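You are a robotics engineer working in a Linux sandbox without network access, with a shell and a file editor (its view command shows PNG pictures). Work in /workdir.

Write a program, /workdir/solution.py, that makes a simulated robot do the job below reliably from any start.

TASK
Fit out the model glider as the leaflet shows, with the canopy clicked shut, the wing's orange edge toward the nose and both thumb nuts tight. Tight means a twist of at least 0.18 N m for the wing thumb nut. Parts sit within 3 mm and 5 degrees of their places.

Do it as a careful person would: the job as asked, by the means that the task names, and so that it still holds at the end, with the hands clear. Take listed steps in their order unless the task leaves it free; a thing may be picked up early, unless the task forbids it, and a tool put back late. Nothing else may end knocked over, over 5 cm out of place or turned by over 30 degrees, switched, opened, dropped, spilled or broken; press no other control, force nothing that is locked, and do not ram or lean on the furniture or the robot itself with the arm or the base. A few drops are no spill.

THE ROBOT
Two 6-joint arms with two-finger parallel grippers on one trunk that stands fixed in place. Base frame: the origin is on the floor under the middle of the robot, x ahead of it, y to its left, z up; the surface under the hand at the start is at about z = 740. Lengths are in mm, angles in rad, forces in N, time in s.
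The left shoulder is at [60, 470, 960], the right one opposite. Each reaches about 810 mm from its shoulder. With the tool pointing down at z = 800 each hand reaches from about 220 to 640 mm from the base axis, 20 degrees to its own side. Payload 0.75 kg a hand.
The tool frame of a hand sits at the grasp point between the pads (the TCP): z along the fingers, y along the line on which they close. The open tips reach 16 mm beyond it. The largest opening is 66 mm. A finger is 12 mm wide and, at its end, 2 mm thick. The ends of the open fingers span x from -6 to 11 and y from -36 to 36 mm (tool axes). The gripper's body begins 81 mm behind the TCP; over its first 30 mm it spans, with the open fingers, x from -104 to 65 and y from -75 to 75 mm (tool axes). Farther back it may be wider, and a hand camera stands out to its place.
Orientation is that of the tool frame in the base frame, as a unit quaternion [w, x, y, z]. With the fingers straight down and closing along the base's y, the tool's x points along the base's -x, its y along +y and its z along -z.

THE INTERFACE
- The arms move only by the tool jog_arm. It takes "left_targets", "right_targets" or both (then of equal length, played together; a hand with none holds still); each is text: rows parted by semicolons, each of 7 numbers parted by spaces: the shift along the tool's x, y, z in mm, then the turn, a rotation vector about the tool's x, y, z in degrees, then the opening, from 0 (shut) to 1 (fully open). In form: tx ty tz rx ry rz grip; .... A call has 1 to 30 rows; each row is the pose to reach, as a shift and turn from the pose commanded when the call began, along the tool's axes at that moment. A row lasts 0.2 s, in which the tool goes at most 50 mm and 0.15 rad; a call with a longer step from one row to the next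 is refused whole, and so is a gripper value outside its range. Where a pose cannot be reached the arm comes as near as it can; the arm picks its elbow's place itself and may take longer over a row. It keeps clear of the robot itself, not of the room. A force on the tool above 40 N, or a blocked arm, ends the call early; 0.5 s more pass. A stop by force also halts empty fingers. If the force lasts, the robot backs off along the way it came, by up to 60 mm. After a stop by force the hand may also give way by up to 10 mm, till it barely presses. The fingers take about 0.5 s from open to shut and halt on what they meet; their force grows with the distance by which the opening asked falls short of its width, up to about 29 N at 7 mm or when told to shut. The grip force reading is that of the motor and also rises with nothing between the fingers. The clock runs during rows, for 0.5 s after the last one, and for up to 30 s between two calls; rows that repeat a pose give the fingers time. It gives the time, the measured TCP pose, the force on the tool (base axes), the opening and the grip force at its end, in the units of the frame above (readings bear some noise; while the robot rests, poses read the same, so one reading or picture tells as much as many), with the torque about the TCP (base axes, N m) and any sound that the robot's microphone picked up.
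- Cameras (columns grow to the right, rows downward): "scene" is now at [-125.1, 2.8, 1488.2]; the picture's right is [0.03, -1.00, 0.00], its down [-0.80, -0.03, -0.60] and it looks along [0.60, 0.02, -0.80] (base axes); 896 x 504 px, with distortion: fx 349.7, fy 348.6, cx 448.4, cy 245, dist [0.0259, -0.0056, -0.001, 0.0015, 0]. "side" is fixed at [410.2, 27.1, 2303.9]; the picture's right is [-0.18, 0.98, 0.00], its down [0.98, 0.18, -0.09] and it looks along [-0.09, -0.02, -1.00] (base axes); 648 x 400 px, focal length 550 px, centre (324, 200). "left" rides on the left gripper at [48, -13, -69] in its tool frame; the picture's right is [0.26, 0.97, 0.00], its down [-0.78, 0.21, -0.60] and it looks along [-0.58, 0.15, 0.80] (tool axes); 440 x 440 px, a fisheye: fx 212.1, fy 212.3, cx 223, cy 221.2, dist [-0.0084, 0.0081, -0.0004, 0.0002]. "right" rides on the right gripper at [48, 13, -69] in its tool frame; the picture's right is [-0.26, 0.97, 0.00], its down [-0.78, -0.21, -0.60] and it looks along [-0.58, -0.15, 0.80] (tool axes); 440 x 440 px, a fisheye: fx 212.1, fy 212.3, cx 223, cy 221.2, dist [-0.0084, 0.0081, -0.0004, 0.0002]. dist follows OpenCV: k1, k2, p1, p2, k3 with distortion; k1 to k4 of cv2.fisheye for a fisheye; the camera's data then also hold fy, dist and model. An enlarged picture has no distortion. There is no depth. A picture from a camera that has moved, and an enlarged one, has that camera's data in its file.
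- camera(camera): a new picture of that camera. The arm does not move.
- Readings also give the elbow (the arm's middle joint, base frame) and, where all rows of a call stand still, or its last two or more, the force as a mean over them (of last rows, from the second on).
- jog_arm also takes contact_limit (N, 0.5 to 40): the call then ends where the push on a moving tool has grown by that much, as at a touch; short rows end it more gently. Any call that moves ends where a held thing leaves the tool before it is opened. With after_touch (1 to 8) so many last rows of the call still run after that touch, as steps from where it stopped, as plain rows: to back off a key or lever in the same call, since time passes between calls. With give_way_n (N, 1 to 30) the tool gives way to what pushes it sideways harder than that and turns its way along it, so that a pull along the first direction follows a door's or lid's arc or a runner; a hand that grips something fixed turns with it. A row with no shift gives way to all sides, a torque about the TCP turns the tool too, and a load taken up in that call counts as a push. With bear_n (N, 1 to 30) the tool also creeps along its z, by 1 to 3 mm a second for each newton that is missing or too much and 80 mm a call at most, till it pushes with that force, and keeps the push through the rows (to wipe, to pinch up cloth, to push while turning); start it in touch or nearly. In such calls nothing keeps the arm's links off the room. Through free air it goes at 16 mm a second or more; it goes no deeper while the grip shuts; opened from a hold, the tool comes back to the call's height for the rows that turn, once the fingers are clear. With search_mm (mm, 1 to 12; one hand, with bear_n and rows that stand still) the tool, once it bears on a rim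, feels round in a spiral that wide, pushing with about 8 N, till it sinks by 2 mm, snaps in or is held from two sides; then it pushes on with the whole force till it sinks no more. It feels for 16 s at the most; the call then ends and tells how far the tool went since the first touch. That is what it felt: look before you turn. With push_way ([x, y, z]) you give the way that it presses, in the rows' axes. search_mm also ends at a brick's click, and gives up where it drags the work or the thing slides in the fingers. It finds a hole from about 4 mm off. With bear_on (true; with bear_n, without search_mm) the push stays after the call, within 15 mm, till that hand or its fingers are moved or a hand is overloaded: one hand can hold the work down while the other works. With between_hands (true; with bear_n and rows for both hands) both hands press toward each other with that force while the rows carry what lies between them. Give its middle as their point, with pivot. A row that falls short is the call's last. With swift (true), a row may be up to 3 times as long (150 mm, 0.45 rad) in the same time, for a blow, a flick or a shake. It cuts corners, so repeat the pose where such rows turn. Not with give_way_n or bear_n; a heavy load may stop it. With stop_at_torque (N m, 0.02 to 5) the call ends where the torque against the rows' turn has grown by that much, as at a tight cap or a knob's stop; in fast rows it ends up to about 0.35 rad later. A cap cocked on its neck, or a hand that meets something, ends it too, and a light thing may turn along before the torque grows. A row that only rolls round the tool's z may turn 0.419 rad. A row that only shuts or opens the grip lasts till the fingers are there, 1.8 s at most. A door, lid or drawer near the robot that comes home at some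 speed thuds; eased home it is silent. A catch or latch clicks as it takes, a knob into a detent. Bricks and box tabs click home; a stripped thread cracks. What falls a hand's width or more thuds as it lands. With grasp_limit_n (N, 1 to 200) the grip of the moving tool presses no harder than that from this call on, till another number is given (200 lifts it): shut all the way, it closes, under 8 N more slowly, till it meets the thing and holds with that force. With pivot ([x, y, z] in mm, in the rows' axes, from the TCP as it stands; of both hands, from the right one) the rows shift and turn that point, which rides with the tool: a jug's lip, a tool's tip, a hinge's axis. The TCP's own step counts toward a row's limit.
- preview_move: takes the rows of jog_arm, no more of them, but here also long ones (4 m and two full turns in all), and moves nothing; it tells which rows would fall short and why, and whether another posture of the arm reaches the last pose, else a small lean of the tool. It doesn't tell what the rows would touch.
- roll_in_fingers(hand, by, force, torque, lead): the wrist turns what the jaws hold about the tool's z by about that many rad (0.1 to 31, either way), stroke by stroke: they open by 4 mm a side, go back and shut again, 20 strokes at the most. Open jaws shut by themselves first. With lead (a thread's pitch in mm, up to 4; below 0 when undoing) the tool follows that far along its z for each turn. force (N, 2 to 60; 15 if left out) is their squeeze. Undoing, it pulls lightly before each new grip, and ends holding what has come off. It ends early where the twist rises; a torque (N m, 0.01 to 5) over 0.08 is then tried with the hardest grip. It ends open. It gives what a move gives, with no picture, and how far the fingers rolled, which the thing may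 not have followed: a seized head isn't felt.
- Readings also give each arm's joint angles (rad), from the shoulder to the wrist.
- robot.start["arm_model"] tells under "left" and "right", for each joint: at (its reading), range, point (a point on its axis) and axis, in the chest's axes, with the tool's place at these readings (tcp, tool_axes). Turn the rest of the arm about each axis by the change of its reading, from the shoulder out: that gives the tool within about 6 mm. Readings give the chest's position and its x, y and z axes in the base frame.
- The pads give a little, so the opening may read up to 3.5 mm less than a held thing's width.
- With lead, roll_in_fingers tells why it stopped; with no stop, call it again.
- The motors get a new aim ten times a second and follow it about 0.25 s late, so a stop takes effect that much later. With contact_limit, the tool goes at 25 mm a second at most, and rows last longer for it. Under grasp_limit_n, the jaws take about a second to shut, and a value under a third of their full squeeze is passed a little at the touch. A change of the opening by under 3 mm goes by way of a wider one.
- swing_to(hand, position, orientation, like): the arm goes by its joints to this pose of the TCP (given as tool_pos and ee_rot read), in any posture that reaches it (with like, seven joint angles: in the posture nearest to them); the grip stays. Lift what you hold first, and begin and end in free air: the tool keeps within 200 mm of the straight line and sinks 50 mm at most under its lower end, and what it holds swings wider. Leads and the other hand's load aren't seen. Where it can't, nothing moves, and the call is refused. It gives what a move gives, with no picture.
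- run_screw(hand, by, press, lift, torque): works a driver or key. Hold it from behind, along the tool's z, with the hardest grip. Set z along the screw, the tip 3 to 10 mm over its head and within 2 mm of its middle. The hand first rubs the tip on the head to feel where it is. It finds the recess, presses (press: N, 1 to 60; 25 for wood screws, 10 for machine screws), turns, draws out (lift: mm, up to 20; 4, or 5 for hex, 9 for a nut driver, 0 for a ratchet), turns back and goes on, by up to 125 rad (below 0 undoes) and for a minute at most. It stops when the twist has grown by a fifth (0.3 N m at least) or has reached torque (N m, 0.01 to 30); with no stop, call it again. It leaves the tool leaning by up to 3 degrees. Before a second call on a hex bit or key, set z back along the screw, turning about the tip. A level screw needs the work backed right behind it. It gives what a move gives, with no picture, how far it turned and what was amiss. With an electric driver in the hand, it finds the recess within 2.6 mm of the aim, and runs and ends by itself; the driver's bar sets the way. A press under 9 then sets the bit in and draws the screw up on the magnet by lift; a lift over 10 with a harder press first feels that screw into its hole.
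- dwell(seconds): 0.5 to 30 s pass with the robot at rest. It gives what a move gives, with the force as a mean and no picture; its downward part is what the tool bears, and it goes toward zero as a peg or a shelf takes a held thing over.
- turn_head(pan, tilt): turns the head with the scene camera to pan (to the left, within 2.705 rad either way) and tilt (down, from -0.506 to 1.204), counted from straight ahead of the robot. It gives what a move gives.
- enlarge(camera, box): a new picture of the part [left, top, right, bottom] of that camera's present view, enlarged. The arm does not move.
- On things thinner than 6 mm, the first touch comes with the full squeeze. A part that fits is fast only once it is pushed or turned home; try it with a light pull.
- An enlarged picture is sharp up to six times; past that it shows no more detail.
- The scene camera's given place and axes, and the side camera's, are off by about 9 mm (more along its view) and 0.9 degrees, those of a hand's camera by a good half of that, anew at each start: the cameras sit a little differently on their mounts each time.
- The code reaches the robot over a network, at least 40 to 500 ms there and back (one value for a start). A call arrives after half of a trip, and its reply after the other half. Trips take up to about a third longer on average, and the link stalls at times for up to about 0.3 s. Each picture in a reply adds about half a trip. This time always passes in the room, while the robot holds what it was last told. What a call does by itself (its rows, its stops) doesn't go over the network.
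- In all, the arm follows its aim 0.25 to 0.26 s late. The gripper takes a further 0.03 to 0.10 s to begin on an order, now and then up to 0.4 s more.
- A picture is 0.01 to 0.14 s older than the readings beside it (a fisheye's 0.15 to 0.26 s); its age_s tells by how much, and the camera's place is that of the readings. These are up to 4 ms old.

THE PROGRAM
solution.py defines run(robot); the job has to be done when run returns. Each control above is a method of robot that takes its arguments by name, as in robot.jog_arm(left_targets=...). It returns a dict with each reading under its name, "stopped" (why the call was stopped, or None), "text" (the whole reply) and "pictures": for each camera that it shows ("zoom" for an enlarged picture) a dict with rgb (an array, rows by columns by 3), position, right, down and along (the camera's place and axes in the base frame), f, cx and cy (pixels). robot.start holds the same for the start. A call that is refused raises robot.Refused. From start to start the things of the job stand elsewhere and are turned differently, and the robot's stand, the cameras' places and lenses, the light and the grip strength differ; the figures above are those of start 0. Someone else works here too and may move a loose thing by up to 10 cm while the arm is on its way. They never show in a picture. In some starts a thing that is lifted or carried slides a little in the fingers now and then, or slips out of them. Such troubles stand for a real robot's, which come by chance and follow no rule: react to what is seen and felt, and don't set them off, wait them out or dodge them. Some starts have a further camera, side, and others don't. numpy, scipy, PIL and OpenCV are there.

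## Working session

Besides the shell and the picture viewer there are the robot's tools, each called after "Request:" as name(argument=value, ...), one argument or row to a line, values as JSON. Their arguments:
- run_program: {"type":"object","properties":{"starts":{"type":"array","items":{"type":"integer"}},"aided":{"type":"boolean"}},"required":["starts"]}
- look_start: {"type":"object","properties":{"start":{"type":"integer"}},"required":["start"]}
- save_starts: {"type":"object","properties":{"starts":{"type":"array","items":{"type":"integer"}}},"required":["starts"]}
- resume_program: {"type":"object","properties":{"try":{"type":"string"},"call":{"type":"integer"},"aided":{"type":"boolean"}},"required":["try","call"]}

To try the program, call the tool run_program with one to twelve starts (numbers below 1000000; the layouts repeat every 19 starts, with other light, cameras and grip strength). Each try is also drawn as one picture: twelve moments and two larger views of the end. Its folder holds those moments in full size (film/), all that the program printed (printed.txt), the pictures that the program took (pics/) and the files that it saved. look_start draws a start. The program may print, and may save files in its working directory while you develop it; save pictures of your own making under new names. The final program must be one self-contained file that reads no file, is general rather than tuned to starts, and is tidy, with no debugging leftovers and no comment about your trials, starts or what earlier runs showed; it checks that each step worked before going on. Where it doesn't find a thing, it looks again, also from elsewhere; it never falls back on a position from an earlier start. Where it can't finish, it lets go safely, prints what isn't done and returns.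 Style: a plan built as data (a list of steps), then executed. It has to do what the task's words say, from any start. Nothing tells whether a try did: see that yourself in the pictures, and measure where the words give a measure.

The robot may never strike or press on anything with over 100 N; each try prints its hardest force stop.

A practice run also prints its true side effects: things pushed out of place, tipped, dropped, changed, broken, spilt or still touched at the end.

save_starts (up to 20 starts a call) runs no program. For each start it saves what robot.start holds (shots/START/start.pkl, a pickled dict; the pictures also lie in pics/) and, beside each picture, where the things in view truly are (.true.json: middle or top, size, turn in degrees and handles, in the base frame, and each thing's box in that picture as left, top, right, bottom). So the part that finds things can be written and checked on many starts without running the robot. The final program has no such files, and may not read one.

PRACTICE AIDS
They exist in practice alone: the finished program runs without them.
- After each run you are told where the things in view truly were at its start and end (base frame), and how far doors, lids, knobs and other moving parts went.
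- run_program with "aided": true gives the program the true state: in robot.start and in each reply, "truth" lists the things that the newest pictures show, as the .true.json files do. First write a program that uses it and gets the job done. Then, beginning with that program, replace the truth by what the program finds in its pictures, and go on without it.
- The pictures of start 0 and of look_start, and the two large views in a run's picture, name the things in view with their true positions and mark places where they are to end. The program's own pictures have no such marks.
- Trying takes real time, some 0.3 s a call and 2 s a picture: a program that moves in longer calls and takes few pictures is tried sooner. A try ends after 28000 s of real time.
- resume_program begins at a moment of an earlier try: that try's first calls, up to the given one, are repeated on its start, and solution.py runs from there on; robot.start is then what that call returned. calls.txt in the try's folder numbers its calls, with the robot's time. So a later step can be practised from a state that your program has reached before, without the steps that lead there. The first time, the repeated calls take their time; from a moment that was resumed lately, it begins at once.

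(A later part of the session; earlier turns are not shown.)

```bash
cd /workdir; cat src/d_arm.py
```

```text
# ---------------------------------------------------------------- arms

UPPER_ARM = np.array([59.55, 0, 300])
FOREARM = 300.0
WRIST_TO_TCP = 199.7
SHOULDER = {"left": np.array([60, 470, 960.0]), "right": np.array([60, -470, 960.0])}
JOINT_SIGNS = {"left": np.array([-1, 1, 1, -1, 1, -1]), "right": np.ones(6)}
# The elbow is kept bent and the wrist away from its singular posture, inside the joints' true ranges.
JOINT_LOW = np.array([-1.3, -1.0, 0.5, -1.9, 0.35, -2.95])
JOINT_HIGH = np.array([1.7, 1.15, 2.55, 1.9, 2.12, 2.95])
# How far a joint sags, how far it trails a slow command because of friction, and how its moves scatter.
SAG = np.array([0, 20, 10, 0, 0, 0]) / 1000
TRAIL = np.array([5.5, 12, 6.5, 2, 1.5, 4]) / 1000
SCATTER = np.array([1.4, 2, 2.8, 1.8, 2.2, 2.5]) / 1000
# Joints that keep still best when their command is in the middle of the friction's dead band.
CENTRED = np.array([True, False, True, False, False, False])
JOINT_SETS = np.array(list(itertools.product((0, 1), repeat=6)))
FULL_GAP = 66.0


def spin(axis, angles):
    """Rotations about the y (1) or z (2) axis by an array of angles."""
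    R = np.zeros(np.shape(angles) + (3, 3))
    i, j = (axis + 1) % 3, (axis + 2) % 3
    R[..., axis, axis] = 1
    R[..., i, i] = R[..., j, j] = np.cos(angles)
    R[..., j, i] = np.sin(angles)
    R[..., i, j] = -R[..., j, i]
    return R


def forward(side, joints):
    """TCP poses and elbow places in the base frame, for one set of joint angles or for many."""
    q = np.moveaxis(joints * JOINT_SIGNS[side], -1, 0)
    upper = spin(2, q[0]) @ spin(1, q[1])
    fore = upper @ spin(1, q[2])
    elbow = SHOULDER[side] + upper @ UPPER_ARM
    T = np.zeros(q.shape[1:] + (4, 4))
    T[..., :3, :3] = fore @ spin(2, q[3]) @ spin(1, q[4]) @ spin(2, q[5])
    T[..., :3, 3] = elbow + FOREARM * fore[..., 2] + WRIST_TO_TCP * T[..., :3, 2]
    T[..., 3, 3] = 1
    return T, elbow


def backward(side, T):
    """Joint angles for TCP poses in the base frame. For poses out of reach the arm points at them."""
    x, y, z = np.moveaxis(T[..., :3, 3] - WRIST_TO_TCP * T[..., :3, 2] - SHOULDER[side], -1, 0)
    length, lead = np.linalg.norm(UPPER_ARM), np.arctan2(UPPER_ARM[0], UPPER_ARM[2])
    bend = np.arccos(np.clip((x * x + y * y + z * z - length ** 2 - FOREARM ** 2) / (2 * length * FOREARM), -1, 0.98))
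    waist = np.arctan2(y, x)
    lift = np.arctan2(np.hypot(x, y), z) - np.arctan2(FOREARM * np.sin(bend), length + FOREARM * np.cos(bend))
    M = np.swapaxes(spin(2, waist) @ spin(1, lift + bend), -1, -2) @ T[..., :3, :3]
    wrist = np.arctan2(M[..., 1, 2], M[..., 0, 2]), np.arccos(np.clip(M[..., 2, 2], -1, 1)), np.arctan2(M[..., 2, 1], -M[..., 2, 0])
    return np.stack([waist, lift - lead, bend + lead, *wrist], -1) * JOINT_SIGNS[side]


def joint_room(joints):
    """How far, in rad, joint angles stay from the nearest limit."""
    return np.minimum(joints - JOINT_LOW, JOINT_HIGH - joints).min(-1)


def screw(twist):
    return pose(rotation(twist[3:]), twist[:3])


class Calibration:
    """A Kalman filter over what stands between an arm's readings and its true pose in the kit frame.

    The state holds the base's error, the joints' offsets, their play at the present posture and the
    error of the camera's mount.
    """
    BASE, OFFSETS, PLAY, MOUNT = (slice(k, k + 6) for k in range(0, 24, 6))
    PLAY_SPREAD = np.array([1.2, 1.5, 2, 3, 3, 3]) / 1000

    def __init__(self, side, base, mount):
        self.side, self.first_base, self.mount = side, base, mount
        self.state = np.zeros(24)
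        self.covariance = np.diag(np.r_[16, 16, 5, np.array([0.4, 0.4, 1.2, 1, 1.2, 1.2, 2.5, 2.5, 2.5]) * DEG,
                                        self.PLAY_SPREAD, 0.3, 0.3, 0.4, np.full(3, 0.35 * DEG)] ** 2)

    def base(self):
        return screw(self.state[self.BASE]) @ self.first_base

    def offsets(self):
        return self.state[self.OFFSETS] + self.state[self.PLAY]

    def hand(self, joints):
        return self.base() @ forward(self.side, joints + self.offsets())[0] @ TIP

    def joints(self, T):
        return backward(self.side, inverse(self.base()) @ T @ inverse(TIP)) - self.offsets()

    def camera_in_hand(self):
        return screw(self.state[self.MOUNT]) @ self.mount

    def camera(self, joints):
        return self.hand(joints) @ self.camera_in_hand()

    def slopes(self, joints):
        here, state, columns = self.camera(joints), self.state, []
        for step in np.eye(24) * 1e-5:
            self.state = state + step
            columns.append(twist_between(here, self.camera(joints)) / 1e-5)
        self.state = state
        return np.array(columns).T

    def doubt(self, joints):
        """The covariance of the camera's pose."""
        J = self.slopes(joints)
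        return J @ self.covariance @ J.T

    def moved(self, distance):
        """The play of the joints is drawn anew as they move by so many rad."""
        kept = np.ones(24)
        kept[self.PLAY] = np.exp(-0.03 - distance / 0.3)
        self.state = self.state * kept
        self.covariance = self.covariance * np.outer(kept, kept)
        self.covariance[self.PLAY, self.PLAY] += np.diag(self.PLAY_SPREAD ** 2 * (1 - kept[self.PLAY] ** 2))

    def learn(self, joints, camera, covariance):
        """Takes in where the camera was seen to be, as a fit that began from this filter's belief."""
        change = twist_between(self.camera(joints), camera)
        self.covariance = self.covariance * max(1, (4 + change @ np.linalg.solve(self.doubt(joints), change)) / 10)
        for _ in range(2):
            J = self.slopes(joints)
            gain = self.covariance @ J.T @ np.linalg.inv(J @ self.covariance @ J.T)
            self.state = self.state + gain @ twist_between(self.camera(joints), camera)
        self.covariance = self.covariance - gain @ (J @ self.covariance @ J.T - covariance) @ gain.T


class Trouble(Exception):
    """Something went otherwise than planned."""


class Hand:
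    """One arm with its gripper. Joint angles are as read; poses are true ones in the kit frame.

    The arm takes only moves relative to its last command, so the hand keeps a belief about that
    command, its aim, and corrects it whenever the readings show how far the joints trail.
    """

    def __init__(self, robot, side, sounds):
        self.robot, self.side, self.sounds = robot, side, sounds
        self.calibration = None
        self.holding = self.hold = None
        self.hold_support = self.held_gap = 0.0
        self.take_readings(robot.start)
        self.given_mount = inverse(self.read_pose) @ View(robot.start["pictures"][side]).given
        self.set_lead(np.zeros(6))
        self.opening = FULL_GAP

    def take_readings(self, reply):
        def reading(name):
            return np.array(reply[f"{self.side}_{name}"], float)
        self.read_pose = pose(Rotation.from_quat(np.roll(reading("ee_rot"), -1)).as_matrix(), reading("tool_pos"))
        self.joints = np.delete(reading("joint angles"), 2)
        self.joints[:3] = backward(self.side, pose(forward(self.side, self.joints)[0], self.read_pose[:3, 3]))[:3]
        self.gap = float(reading("finger_gap"))
        self.force = reading("mean force" if f"{self.side}_mean force" in reply else "wrist_force")
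        self.torque = reading("wrist_torque")

    def pose(self):
        return self.calibration.hand(self.joints)

    def held_pose(self):
        return self.pose() @ self.hold

    def as_read(self, way):
        """A direction of the kit frame in the base axes of the readings."""
        return self.read_pose[:3, :3] @ self.pose()[:3, :3].T @ way

    def resistance(self, way):
        """The force that the hand meets along a direction."""
        return float(-self.force @ self.as_read(way))

    def twist(self, axis):
        """The torque about an axis that the hand meets when it turns clockwise."""
        return float(self.torque @ self.as_read(axis))

    def lead(self):
        return backward(self.side, self.aim) + SAG - self.joints

    def set_lead(self, lead):
        self.aim = forward(self.side, self.joints - SAG + lead)[0]

    def note_trailing(self, planned, moved):
        """Corrects the aim after a move in free air, where the joints that moved trail as planned."""
        lead, followed = self.lead(), moved * np.sign(planned) > 0.0015
        expected = np.where(followed, planned, np.clip(lead, -TRAIL, TRAIL))
        trust = np.minimum(np.where(followed, 0.3, 0.6) + np.abs(moved).max() / 0.15, 1)
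        self.set_lead(lead + trust * (expected - lead))

    def jog(self, aims, **options):
        """Makes one call with a row for each commanded TCP pose. Returns why it was stopped, if it was."""
        rows = [np.r_[D[:3, 3], rotvec(D) / DEG, self.opening / FULL_GAP] for D in inverse(self.aim) @ aims]
        text = "; ".join(" ".join(f"{value:.3f}" for value in row) for row in rows)
        reply = self.robot.jog_arm(**{f"{self.side}_targets": text}, **options)
        before, self.aim = self.joints, self.aim @ screw(np.r_[rows[-1][:3], rows[-1][3:6] * DEG])
        self.take_readings(reply)
        self.calibration.moved(np.abs(self.joints - before))
        self.sounds += re.findall(r"\w+", str(reply.get("heard", "")))
        if reply["stopped"] or "bear_n" in options:
            self.set_lead(np.zeros(6))
        return reply["stopped"]

    def command(self, aims, opening=None, rest=0, **options):
        """Plays commanded TCP poses as rows. The grip changes with the first of them."""
        self.opening = self.opening if opening is None else float(np.clip(opening, 0, FULL_GAP))
        aims = list(aims) + [aims[-1]] * rest
        for first in range(0, len(aims), 30):
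            stopped = self.jog(aims[first:first + 30], **options)
            if stopped:
                return stopped
        return None

    def rows_through(self, commands, step):
        """Evenly spaced poses along a path of joint angles, none too far from the one before."""
        marks = np.linspace(0, len(commands) - 1, 20 * (len(commands) - 1) + 1)
        fine = np.stack([np.interp(marks, np.arange(len(commands)), q) for q in np.transpose(commands)], 1)
        T = forward(self.side, fine)[0]
        turns = np.linalg.norm(np.diff(T[:, :3, :3], axis=0), axis=(1, 2)) / np.sqrt(2)
        shifts = np.linalg.norm(np.diff(T[:, :3, 3], axis=0), axis=1)
        effort = np.r_[0, np.cumsum(np.maximum(shifts / step, turns / min(step / 50, 0.135)))]
        rows = np.linspace(0, effort[-1], int(effort[-1]) + 2)[1:]
        return list(forward(self.side, np.stack([np.interp(rows, effort, q) for q in fine.T], 1))[0])

    def follow(self, *legs, step=45.0, free=True, **options):
        """Goes along paths of joint angles, leading each joint by what it sags and trails."""
        rows, before, commands = [], self.joints, [backward(self.side, self.aim)]
        lead = np.clip(self.lead(), -TRAIL, TRAIL)
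        for leg in legs:
            commands = commands[-1:]
            for after in leg:
                lead = np.where(np.abs(after - before) > 0.002, np.sign(after - before) * TRAIL * (1 if step < 10 else 0.8), lead)
                commands += [before + 0.1 * (after - before) - SAG + lead, after - SAG + lead]
                before = after
            rows += self.rows_through(commands, step)
        start = self.joints
        stopped = self.command(rows, **options)
        if free and not stopped:
            moved = np.abs(self.joints - start)
            self.note_trailing(lead, np.sign(lead) * moved * (moved > 0.004))
        return stopped

    def line(self, start, end):
        """Joint angles along a straight line."""
        twist = twist_between(start, end)
        count = int(max(np.linalg.norm(twist[:3]) / 20, np.linalg.norm(twist[3:]) / 0.1)) + 1
        return self.calibration.joints(np.array([nudge(start, twist * (k + 1) / count) for k in range(count)]))

    def go(self, *targets, **options):
        legs = [self.line(a, b) for a, b in zip((self.pose(),) + targets, targets)]
        if joint_room(np.vstack(legs)).min() < -0.25:
            raise Trouble(f"the {self.side} hand can't reach that far")
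        return self.follow(*legs, **options)

    def miss(self, target, way):
        """The twist to a target, weighted by what matters on a move along the way, and the weights."""
        along = np.outer(way, way)
        weights = block_diag(np.eye(3) - 0.6 * along, (0.4 * np.eye(3) + 0.3 * along) / DEG)
        return weights @ twist_between(self.pose(), target), weights

    def creep(self, target, way=Z, free=True):
        """A small exact move. Joints whose scatter would do more harm than good stay still. Tells whether any moved."""
        miss, weights = self.miss(target, way)
        here, lead = self.pose(), self.lead()
        J = weights @ np.array([twist_between(here, T) for T in self.calibration.hand(self.joints + 1e-5 * np.eye(6))]).T / 1e-5
        changes = np.linalg.pinv(J * JOINT_SETS[:, None]) @ miss * JOINT_SETS
        doubts = (0.7 * SCATTER + 0.06 * np.abs(np.sign(changes) * TRAIL - lead) + 0.04 * np.abs(changes)) * JOINT_SETS
        change = changes[(((changes @ J.T - miss) ** 2).sum(1) + ((doubts * np.linalg.norm(J, axis=0)) ** 2).sum(1)).argmin()]
        if not change.any():
            return False
        start, lead = self.joints, np.where(change, np.sign(change) * TRAIL, lead * ~CENTRED)
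        commands = [backward(self.side, self.aim), start + 0.2 * change - SAG + lead, start + change - SAG + lead]
        if not self.command(self.rows_through(commands, 3 if free else 2), rest=1 if free else 2) and free:
            self.note_trailing(lead, (self.joints - start) * (change != 0))
        return True

    def settle(self, target, way=Z, within=0.8, tries=3):
        """Creeps on till the readings put the hand at the target."""
        for _ in range(tries):
            if np.linalg.norm(self.miss(target, way)[0]) < within or not self.creep(target, way):
                break

    def push(self, way, distance, **options):
        """Moves the command on along a direction, whatever the hand meets."""
        steps = np.linspace(0, distance, int(abs(distance) / 2) + 2)[1:]
        return self.command([shift(self.as_read(way) * s) @ self.aim for s in steps], rest=2, **options)

    def wring(self, point, axis, angle):
        """Turns the command on clockwise about an axis through a point, whatever the hand meets."""
        centre = apply(self.aim @ TIP @ inverse(self.pose()), point)
        return self.command([shift(centre) @ turn(self.as_read(axis), -angle) @ shift(-centre) @ self.aim], rest=2)

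    def seek(self, way):
        """Presses along a direction and feels round for an opening."""
        own_way = self.pose()[:3, :3].T @ way
        if not self.command([self.aim], rest=2, bear_n=5, search_mm=4, push_way=own_way.round(4).tolist()):
            # A search that runs out leaves the command far from the hand. Any stop brings it back.
            self.push(way, 12, contact_limit=0.5)

    def relax(self):
        """Takes the load off a hand that leans on something, without moving it."""
        self.command(self.rows_through([backward(self.side, self.aim), self.joints - SAG], 4), rest=1)

    def grip(self, opening, **options):
        return self.command([self.aim], opening=opening, **options)
```

```bash
cd /workdir; cat src/e_parts.py src/f_world.py
```

```text
# ---------------------------------------------------------------- parts and the ways to hold them

def spins(count):
    return np.array([turn(Z, 2 * np.pi * k / count) for k in range(count)])


def half_turns(centre):
    return np.array([np.eye(4)] + [shift(centre) @ turn(axis, np.pi) @ shift(-np.array(centre)) for axis in (X, Y, Z)])


Grasp = namedtuple("Grasp", "hand width cost")


def fan(point, across, width, cost=0.0, tips=(0, 0, 0)):
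    """Grasps that close along one line of a part, with the fingers coming from every side.

    The fingertips are off the point by tips, in the hand's axes.
    """
    first = np.cross(across, Z if abs(across[2]) < 0.5 else X)
    ways = [rotation(across * angle) @ first for angle in np.arange(0, 360, 7.5) * DEG]
    return [Grasp(pose(np.c_[np.cross(y, z), y, z], point) @ shift(tips), width, cost) for z in ways for y in (across, -across)]


class Kind:
    """A kind of part: its looks, its symmetries, the sides it can rest on and the ways to grasp it.

    The rests are directions in the part that may point up, each with the cost of setting it down so.
    The mix-ups are turns after which the part looks nearly the same. The leans are further directions
    that may point up when it leans on something.
    """

    def __init__(self, shape, paint, symmetries, rests, grasps, mix_ups=(), leans=()):
        self.shape, self.paint, self.symmetries, self.rests = shape, paint, symmetries, rests
        self.round = len(symmetries) > 12
        self.centre = (shape.corners.min(0) + shape.corners.max(0)) / 2
        self.radius = np.linalg.norm(shape.corners - self.centre, axis=1).max()
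        self.girth = min(np.ptp(shape.corners, axis=0).mean() / 2, 25)
        self.grain = min(self.radius, 45) / 14
        self.leans = [unit(np.array(up, float)) for up in leans]
        self.mix_ups = [shift(self.centre) @ T @ shift(-self.centre) for T in mix_ups]
        self.skin = shape.along_edges(np.arange(len(shape.edge_solid)), 0.0)
        self.skin = self.skin[np.unique((self.skin / 5).round(), axis=0, return_index=True)[1]]
        kept, seen = [], set()
        for grasp in grasps:
            if key(grasp.hand) not in seen and shape.depth_inside(apply(grasp.hand, BODY_SKIN), 5) <= 0:
                kept.append(grasp)
                seen.update(key(T) for T in symmetries @ grasp.hand)
        self.grasps = kept

    def yaws(self, up, step):
        """The headings that differ for the part when it rests with a direction up."""
        return np.arange(0, 6.28 / (self.symmetries[:, :3, :3] @ up @ up > 0.99).sum(), step)

    def resting(self, up, yaw, x, y, floor):
        """The pose in which the part rests on a floor with its middle over a point."""
        T = turn(Z, yaw) @ pose(swing_onto(up, Z)) @ shift(-self.centre)
        return shift(x, y, floor - apply(T, self.shape.corners)[:, 2].min()) @ T

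    def nearest(self, T, to):
        """Of the poses that look like T, the one that is turned least from another pose."""
        if self.round:
            return pose(swing_onto(to[:3, 2], T[:3, 2]) @ to[:3, :3], T[:3, 3])
        alike = T @ self.symmetries
        return alike[np.einsum("nij,ij->n", alike[:, :3, :3], to[:3, :3]).argmax()]

    def oddness(self, T):
        """A handicap for a pose in which the part hardly ever lies."""
        return 0.06 * (self.radius > 40 and self.symmetries[:, 2, 2].min() > 0 and T[2, 2] < 0.7)

    def differ(self, A, B, shift_mm=6.0, turn_deg=20.0):
        """Whether the part looks different at two poses."""
        twist = twist_between(self.nearest(A, B) @ shift(self.centre), B @ shift(self.centre))
        return np.linalg.norm(twist[:3]) > shift_mm or np.linalg.norm(twist[3:]) > turn_deg * DEG


def key(T):
    return tuple((T[:3].ravel() + 1e-4).round(2))


def block_kind(paint, length):
    centre = (0, 0, 12)
    grasps = [g for across, width in ((X, 26), (Y, length), (Z, 24)) for g in fan(centre, across, width, tips=(0, 0, -1))]
    quarters = [turn(axis, 90 * DEG) for axis in (X, Y, Z)] + [turn(unit(X + Y + Z), angle * DEG) for angle in (120, 240)]
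    mix_ups = {24: quarters[1:3], 28: quarters, 40: quarters[1:2]}[length]
    symmetries, rests = half_turns(centre), [(Z, 0), (X, 0), (Y, 0)]
    if length == 24:
        symmetries, rests = np.vstack([symmetries, symmetries @ shift(centre) @ quarters[0] @ shift(0, 0, -12)]), rests[:2]
    return Kind(block(paint, length), paint, symmetries, rests, grasps, mix_ups, [(0, 2, 5), (2, 0, 5), (5, 2, 0), (5, 0, 2)])


ONE = np.eye(4)[None]
KINDS = {
    "ballast": block_kind("gold", 24),
    "battery": block_kind("blue", 40),
    "logger": block_kind("green", 28),
    "canopy": Kind(CANOPY, "black", spins(2), [(Z, 0), (X, 1), (-Z, 1)],
                   fan((0, 0, 15), X, 40) + fan((0, 18, 15), X, 40, 0.3) + fan((0, 0, 16), Z, 32, 0.5),
                   [turn(Y, angle * DEG) for angle in (90, 180, 270)], [(0, 1, 7), (1, 0, 3)]),
    "nose": Kind(NOSE, "orange", spins(24), [(Z, 0), (X, 3)], fan((0, 0, 13), X, 32, tips=(0, 0, 2))),
    "tailplane": Kind(TAILPLANE, "white", half_turns((0, 0, 4)), [(Z, 0)],
                      fan((0, 0, 4), Y, 46, tips=(0, 0, 1.5)) + fan((20, 0, 4), Y, 46, 0.4, tips=(0, 0, 1.5))),
    "fin": Kind(FIN, "orange", ONE, [(Z, 1), (X, 0), (-X, 0)],
                fan((0, 0, 6), X, 13) + fan((0, -8, 40), X, 6.5, 1.5) + fan((0, 0, 7), Y, 46, 1)),
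    "wing": Kind(WING, "orange", ONE, [(Z, 0), (-Z, 9)],
                 [g for x in (0, -20, 20, -40, 40) for g in fan((x, 0, 4.5), Y, 56, (x / 35) ** 2, tips=(0, 0, 1.5))]),
    "nut": Kind(NUT, "red", spins(24), [(Z, 0), (-Z, 0), (X, 1.5)], fan((0, 0, 10), X, 25.5, tips=(0, 0, 1)), [turn(X, np.pi)], [X + Z, X - Z]),
    "sensor": Kind(SENSOR, "steel", spins(6), [(Z, 1.5), (Y, 0)],
                   fan((0, 0, 14), Y, 17, tips=(0, 0, 1)) + fan((0, 0, 15), X, 19.5, 1, tips=(0, 0, 2)),
                   leans=[(0, 3, 1), (0, 3, -1), (3, 0, 1), (3, 0, -1)]),
}


# Where the kit's holders keep a part. These are the first places to look at.
HOLDERS = {"wing": shift(-100, 0, 10) @ turn(Z, 90 * DEG), "tailplane": shift(40, -270, 10),
           "fin": shift(75, -370, 0), "nose": shift(90, 322, 34) @ turn(X, -90 * DEG)}


class Part(Body):
    """One part of the kit. Its pose is None as long as it hasn't been found."""

    def __init__(self, name, T=None):
        self.name, self.kind = name, KINDS[name]
        super().__init__(self.kind.shape, T)
        self.seat = None
        self.holder = HOLDERS.get(name)
        self.last_seen = np.array([0, -330 if name in ("nut", "sensor") else 330, 0.0]) if self.holder is None else self.holder[:3, 3]

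    def middle(self):
        return apply(self.T, self.kind.centre)

    def in_holder(self):
        return self.name in HOLDERS and not self.kind.differ(self.T, HOLDERS[self.name])

    def lose(self, near):
        self.T, self.seat, self.last_seen = None, None, near * (1, 1, 0)


# A seat is a part's pose on the fuselage. The part slides home along its own z, over the depth. It is let go
# when it has the rest to go, or else pushed on by the overrun. The spot is where fingertips can press it
# home, in the part's frame. The props are places where the other hand can hold the glider down meanwhile.
Seat = namedtuple("Seat", "name T depth rest overrun spot props", defaults=(0, 2, None, ()))


# ---------------------------------------------------------------- clearance

class Relief:
    """The height of everything that a hand must stay above, as maps over the kit frame."""
    CELL = 2.0
    CORNER = np.array([-560, -800])
    SIZE = np.array([500, 800])
    GROWTH = (1, 2, 6)

    def __init__(self, bodies, base):
        x, y = np.meshgrid(*[c + self.CELL * (np.arange(n) + 0.5) for c, n in zip(self.CORNER, self.SIZE)], indexing="ij")
        height = np.full(x.shape, -BOARD_THICKNESS, np.float32)
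        # The leaflet and other people's things stand behind the board.
        behind = x - BOARD_HALF[0] - 85
        height[behind > 0] = np.minimum(60 + 1.5 * behind[behind > 0], 270)
        # Higher benches with tall things on them flank the table.
        for region, top in (((y < -545) | (y > 745), 112), ((y < -635) | (y < -562) & (np.abs(x + 140) < 45), 285)):
            height[region] = np.maximum(height[region], top)
        ahead, left = np.moveaxis(apply(inverse(base), np.stack([x, y, 0 * x], -1))[..., :2], -1, 0)
        from_shoulder = np.hypot(ahead - SHOULDER["left"][0], np.abs(left) - SHOULDER["left"][1])
        for region, top in ((ahead < 172, 835), (from_shoulder < 105, 850), (from_shoulder < 80, 1010)):
            height[region] = np.maximum(height[region], top + base[2, 3])
        for body in bodies:
            for solid in body.shape.solids:
                rows, columns = self.cells(apply(body.T, solid.corners))
                patch = slice(rows.min(), rows.max() + 1), slice(columns.min(), columns.max() + 1)
                height[patch] = np.maximum(height[patch], solid.top(body.T, x[patch], y[patch]))
        self.maps = [cv2.dilate(height, cv2.getStructuringElement(cv2.MORPH_ELLIPSE, (2 * n + 1,) * 2)) for n in self.GROWTH]

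    def cells(self, points):
        cells = np.clip(((points[..., :2] - self.CORNER) / self.CELL).astype(int), 0, self.SIZE - 1)
        return cells[..., 0], cells[..., 1]

    def above(self, poses, points, growth):
        """For each pose, how high the lowest of the points is over the relief."""
        moved = points.astype(np.float32) @ np.swapaxes(poses[:, :3, :3], 1, 2).astype(np.float32) + poses[:, None, :3, 3].astype(np.float32)
        return (moved[..., 2] - self.maps[growth][self.cells(moved)]).min(1)

    def clearance(self, poses, gap):
        """Room under a hand whose fingers move between the given openings, beyond what it needs."""
        def both(points):
            return np.vstack([(points + (0, g / 2, 0)) * (1, side, 1) for g in np.ravel(gap) for side in (-1, 1)])
        return np.minimum.reduce([self.above(poses, both(FINGER_SKIN), 0),
                                  self.above(poses, both(SHANK_SKIN), 1) - 1,
                                  self.above(poses, BODY_SKIN, 2) - 4])
# ---------------------------------------------------------------- keeping track of the work

class World:
    """Where the board, the fuselage, the parts and the hands are believed to be."""
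    FUSELAGE_FLOOR = spread((0.6, 0.6, 0.03), (0.03, 0.03, 0.25))

    def __init__(self, robot):
        self.robot = robot
        self.sounds = []
        self.hands = {side: Hand(robot, side, self.sounds) for side in ("left", "right")}
        self.table, self.board = Body(TABLE, np.eye(4)), Body(BOARD, np.eye(4))
        self.fuselage = Body(FUSELAGE, shift(10, 0, 0))
        self.fuselage_doubt = np.linalg.inv(spread((8, 8, 0.03), (0.03, 0.03, 3)))
        self.parts = [Part(name) for name in KINDS for _ in range(2 if name in ("nut", "sensor") else 1)]
        self.base = self.seen = None
        self.viewpoints = defaultdict(list)

    def other(self, hand):
        return self.hands["left" if hand.side == "right" else "right"]

    def held(self):
        return [hand.holding for hand in self.hands.values() if hand.holding]

    def glider(self):
        return [self.fuselage] + [part for part in self.parts if part.seat]

    def seat_pose(self, seat, out=0.0):
        return self.fuselage.T @ seat.T @ shift(0, 0, out)

    def standing(self, *but):
        """All bodies at rest whose places are known."""
        away = self.held() + list(but)
        return [self.board, self.fuselage] + [p for p in self.parts if p.T is not None and p not in away]

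    def relief(self, *but):
        return Relief(self.standing(*but), self.base)

    def disturb(self, shift_mm=1.5, turn_deg=1.0):
        """Notes that the glider has been touched and may have slid."""
        self.fuselage_doubt = self.fuselage_doubt + np.linalg.inv(spread((shift_mm, shift_mm, 1e-3), (1e-3, 1e-3, turn_deg)))

    def scenery(self, view, *more):
        """The bodies in a view; the fingers in it only hide things."""
        return [self.table] + self.standing(*more) + view.masks + list(more)

    def support(self, body, view):
        return Edges(view, body, self.scenery(view, *([body] if isinstance(body, Part) else []))).support()

    def find_board(self, picture):
        """Finds the board in a picture of the scene camera and sets up the kit frame. Tells whether it did."""
        view, top, cell = View(picture), TABLE_HEIGHT + BOARD_THICKNESS, 5
        colour = view.rgb.astype(np.float32) + 12
        yellow = np.clip((colour[..., 1] - colour[..., 2]) / colour.sum(2), 0, 0.15)
        grid = np.mgrid[-450:451:cell, -800:801:cell].transpose(1, 2, 0)
        pattern = np.pad(np.ones(2 * BOARD_HALF // cell, np.float32), 6)
        found = []
        for yaw in np.arange(-45, 46, 2.5) * DEG:
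            frame = shift(450, 0, top) @ turn(Z, yaw)
            pixels = view.project(apply(frame, np.c_[grid.reshape(-1, 2), np.zeros(grid.size // 2)]))
            match = cv2.matchTemplate(view.read(yellow, pixels.reshape(grid.shape)), pattern, cv2.TM_CCOEFF_NORMED)
            corner = np.unravel_index(match.argmax(), match.shape)
            found.append((match.max(), frame @ shift(*(grid[corner] + (np.array(pattern.shape) - 1) * cell / 2), 0)))
        view.T = inverse(max(found, key=lambda f: f[0])[1]) @ view.given
        fit([(view, [self.board, self.fuselage], self.scenery(view))], [unknown([view], spread((25, 25, 10), (1, 1, 2)))], (10, 6, 4, 3))
        if self.support(self.board, view) < 0.3:
            return False
        # The board lies level on the table, whatever the error of the camera's mount.
        seen = view.given @ inverse(view.T)
        eye = view.given[:3, 3]
        place = eye + (seen[:3, 3] - eye) * (top - eye[2]) / (seen[2, 3] - eye[2])
        self.base = inverse(pose(turn(Z, rotvec(seen)[2]), place))
        for side, hand in self.hands.items():
            hand.calibration = Calibration(side, self.base, inverse(TIP) @ hand.given_mount)
        return True

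    @staticmethod
    def find_fingers(hand, views):
        """Finds where the camera truly sits on a hand, from the outline of the open fingers."""
        fingers = Body(finger_pair(hand.gap, FINGER), np.eye(4))
        bodies = [fingers, Body(finger_pair(hand.gap, *KNUCKLE), np.eye(4), mask=True), Body(BACKDROP, np.eye(4))]
        given = inverse(TIP) @ hand.given_mount
        for view in views:
            view.T = given
        fit([(view, [fingers], bodies) for view in views], [unknown(views, spread((4, 4, 8), 0.4, given))], (35, 20, 8, 3))
        hand.calibration.mount = views[0].T
        return max(Edges(view, fingers, bodies).support() for view in views) > 0.6

    def snap(self, hand):
        """Takes a picture with a hand's camera."""
        view = View(self.robot.camera(camera=hand.side)["pictures"][hand.side])
        hand.read_pose = view.given @ inverse(hand.given_mount)
        hand.joints = backward(hand.side, hand.read_pose)
        return view

    def zoom(self, hand, view, point, span):
        """An enlarged picture of the surroundings of a point in the hand's present view."""
        half = np.clip(view.focal[0] * np.arctan(span / np.linalg.norm(point - view.T[:3, 3])), 37, 115)
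        middle = np.clip(view.project(point)[0], half, view.size - half)
        box = [int(v) for v in np.r_[middle - half, middle + half]]
        close = View(self.robot.enlarge(camera=hand.side, box=box)["pictures"]["zoom"])
        close.T, close.masks = view.T @ inverse(view.given) @ close.given, view.masks
        return close

    def look(self, hand, view=None):
        """Learns from pictures where the hand, the glider and the part in the fingers are."""
        view, calibration, part = view or self.snap(hand), hand.calibration, hand.holding
        view.T = calibration.camera(hand.joints)
        view.masks = [Body(finger_pair(hand.gap, FINGER, *KNUCKLE), hand.pose(), mask=True), Body(PLATFORM, self.base, mask=True)]
        views = [view]
        if part:
            part.T = hand.held_pose()
            views.append(self.zoom(hand, view, part.middle(), min(part.kind.radius + 15, 75)))
            self.fit_hold(hand, views)
            view.masks.append(Body(part.shape, hand.held_pose(), mask=True))
        covariance = self.track(views, calibration.doubt(hand.joints))
        calibration.learn(hand.joints, view.T, covariance)
        if part:
            part.T = hand.held_pose()
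        return view

    def glider_support(self, view):
        """How well a view bears out the glider's pose; None if it shows too little of the glider."""
        matches = np.concatenate([Edges(view, body, self.scenery(view)).matches() for body in self.glider()])
        return matches.mean() if len(matches) > 120 else None

    def track(self, views, doubt):
        """As fit_views, with a second and wider try if the glider doesn't seem to be where it was."""
        things, results = views + views[0].masks + self.glider(), []
        before, fuselage_doubt = [thing.T for thing in things], self.fuselage_doubt
        for handicap in (0, 0.1):
            covariance = self.fit_views(views, doubt)
            self.seen = self.glider_support(views[0])
            results.append(((self.seen or 0) - handicap, self.seen, covariance, self.fuselage_doubt, [thing.T for thing in things]))
            if self.seen is None or self.seen > 0.38:
                break
            self.fuselage_doubt = fuselage_doubt
            self.disturb(15, 6)
            for thing, T in zip(things, before):
                thing.T = T
        _, self.seen, covariance, self.fuselage_doubt, poses = max(results, key=lambda r: r[0])
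        for thing, T in zip(things, poses):
            thing.T = T
        return covariance

    def fit_views(self, views, doubt):
        """Fits the camera and the glider to a picture and its enlargements. Returns the covariance of the camera's pose."""
        view, glider = views[0], self.glider()
        unknowns = [unknown(views + view.masks, np.linalg.inv(doubt)), unknown(glider, np.linalg.inv(self.fuselage_doubt))]
        near = max(view.T[2, 3] - 50, 90)
        blur = view.focal[0] * np.sqrt(np.trace(doubt[:3, :3] + self.fuselage_doubt[:3, :3]) / near ** 2 + np.trace(doubt[3:, 3:]))
        reaches = (45, 25, 12, 5, 3) if blur > 12 else (22, 8, 3) if blur > 5 else (12, 5, 3)
        sights = [(each, [self.board] + glider, self.scenery(each)) for each in views]
        seen = fit(sights[:1], unknowns, reaches)
        if len(views) > 1:
            seen = fit(sights, unknowns, (9, 4))
        covariance = np.linalg.inv(seen + block_diag(*[u.information for u in unknowns]))
        self.fuselage_doubt = np.diag(np.maximum(np.diag(covariance[6:, 6:]), 1 / np.diag(self.FUSELAGE_FLOOR)))
        return covariance[:6, :6]

    def fit_hold(self, hand, views):
        """Measures how the held part sits between the fingers, allowing that it has slid."""
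        part, T, results = hand.holding, hand.pose(), []
        sights = [(view, [part], self.scenery(view, part)) for view in views]
        for doubt, first, reaches, handicap in ((((1.0, 0.6, 1.0), (1.2, 2, 0.8)), (), (16, 7, 3), 0),
                                                (((4, 1, 4), (3, 10, 3)), (), (45, 20, 8, 3), 0.05),
                                                (((6, 1, 6), (3, 15, 3)), (35, 16), (25, 10, 4), 0.05)):
            part.T = T @ hand.hold
            unknowns = [unknown([Body(None, T), part], spread(*doubt, T))]
            fit(sights[:1], unknowns, first)
            fit(sights, unknowns, reaches)
            results.append((self.support(part, views[-1]) - handicap, inverse(T) @ part.T))
            if results[-1][0] > 0.78:
                break
        hand.hold_support, hand.hold = max(results, key=lambda r: r[0])

    def fit_part(self, part, view, information, reaches):
        """Fits a part that stands still to a picture. Returns how well the picture bears it out."""
        fit([(view, [part], self.scenery(view, part))], [unknown([Body(None, shift(part.middle())), part], information)], reaches)
        return self.support(part, view)
```

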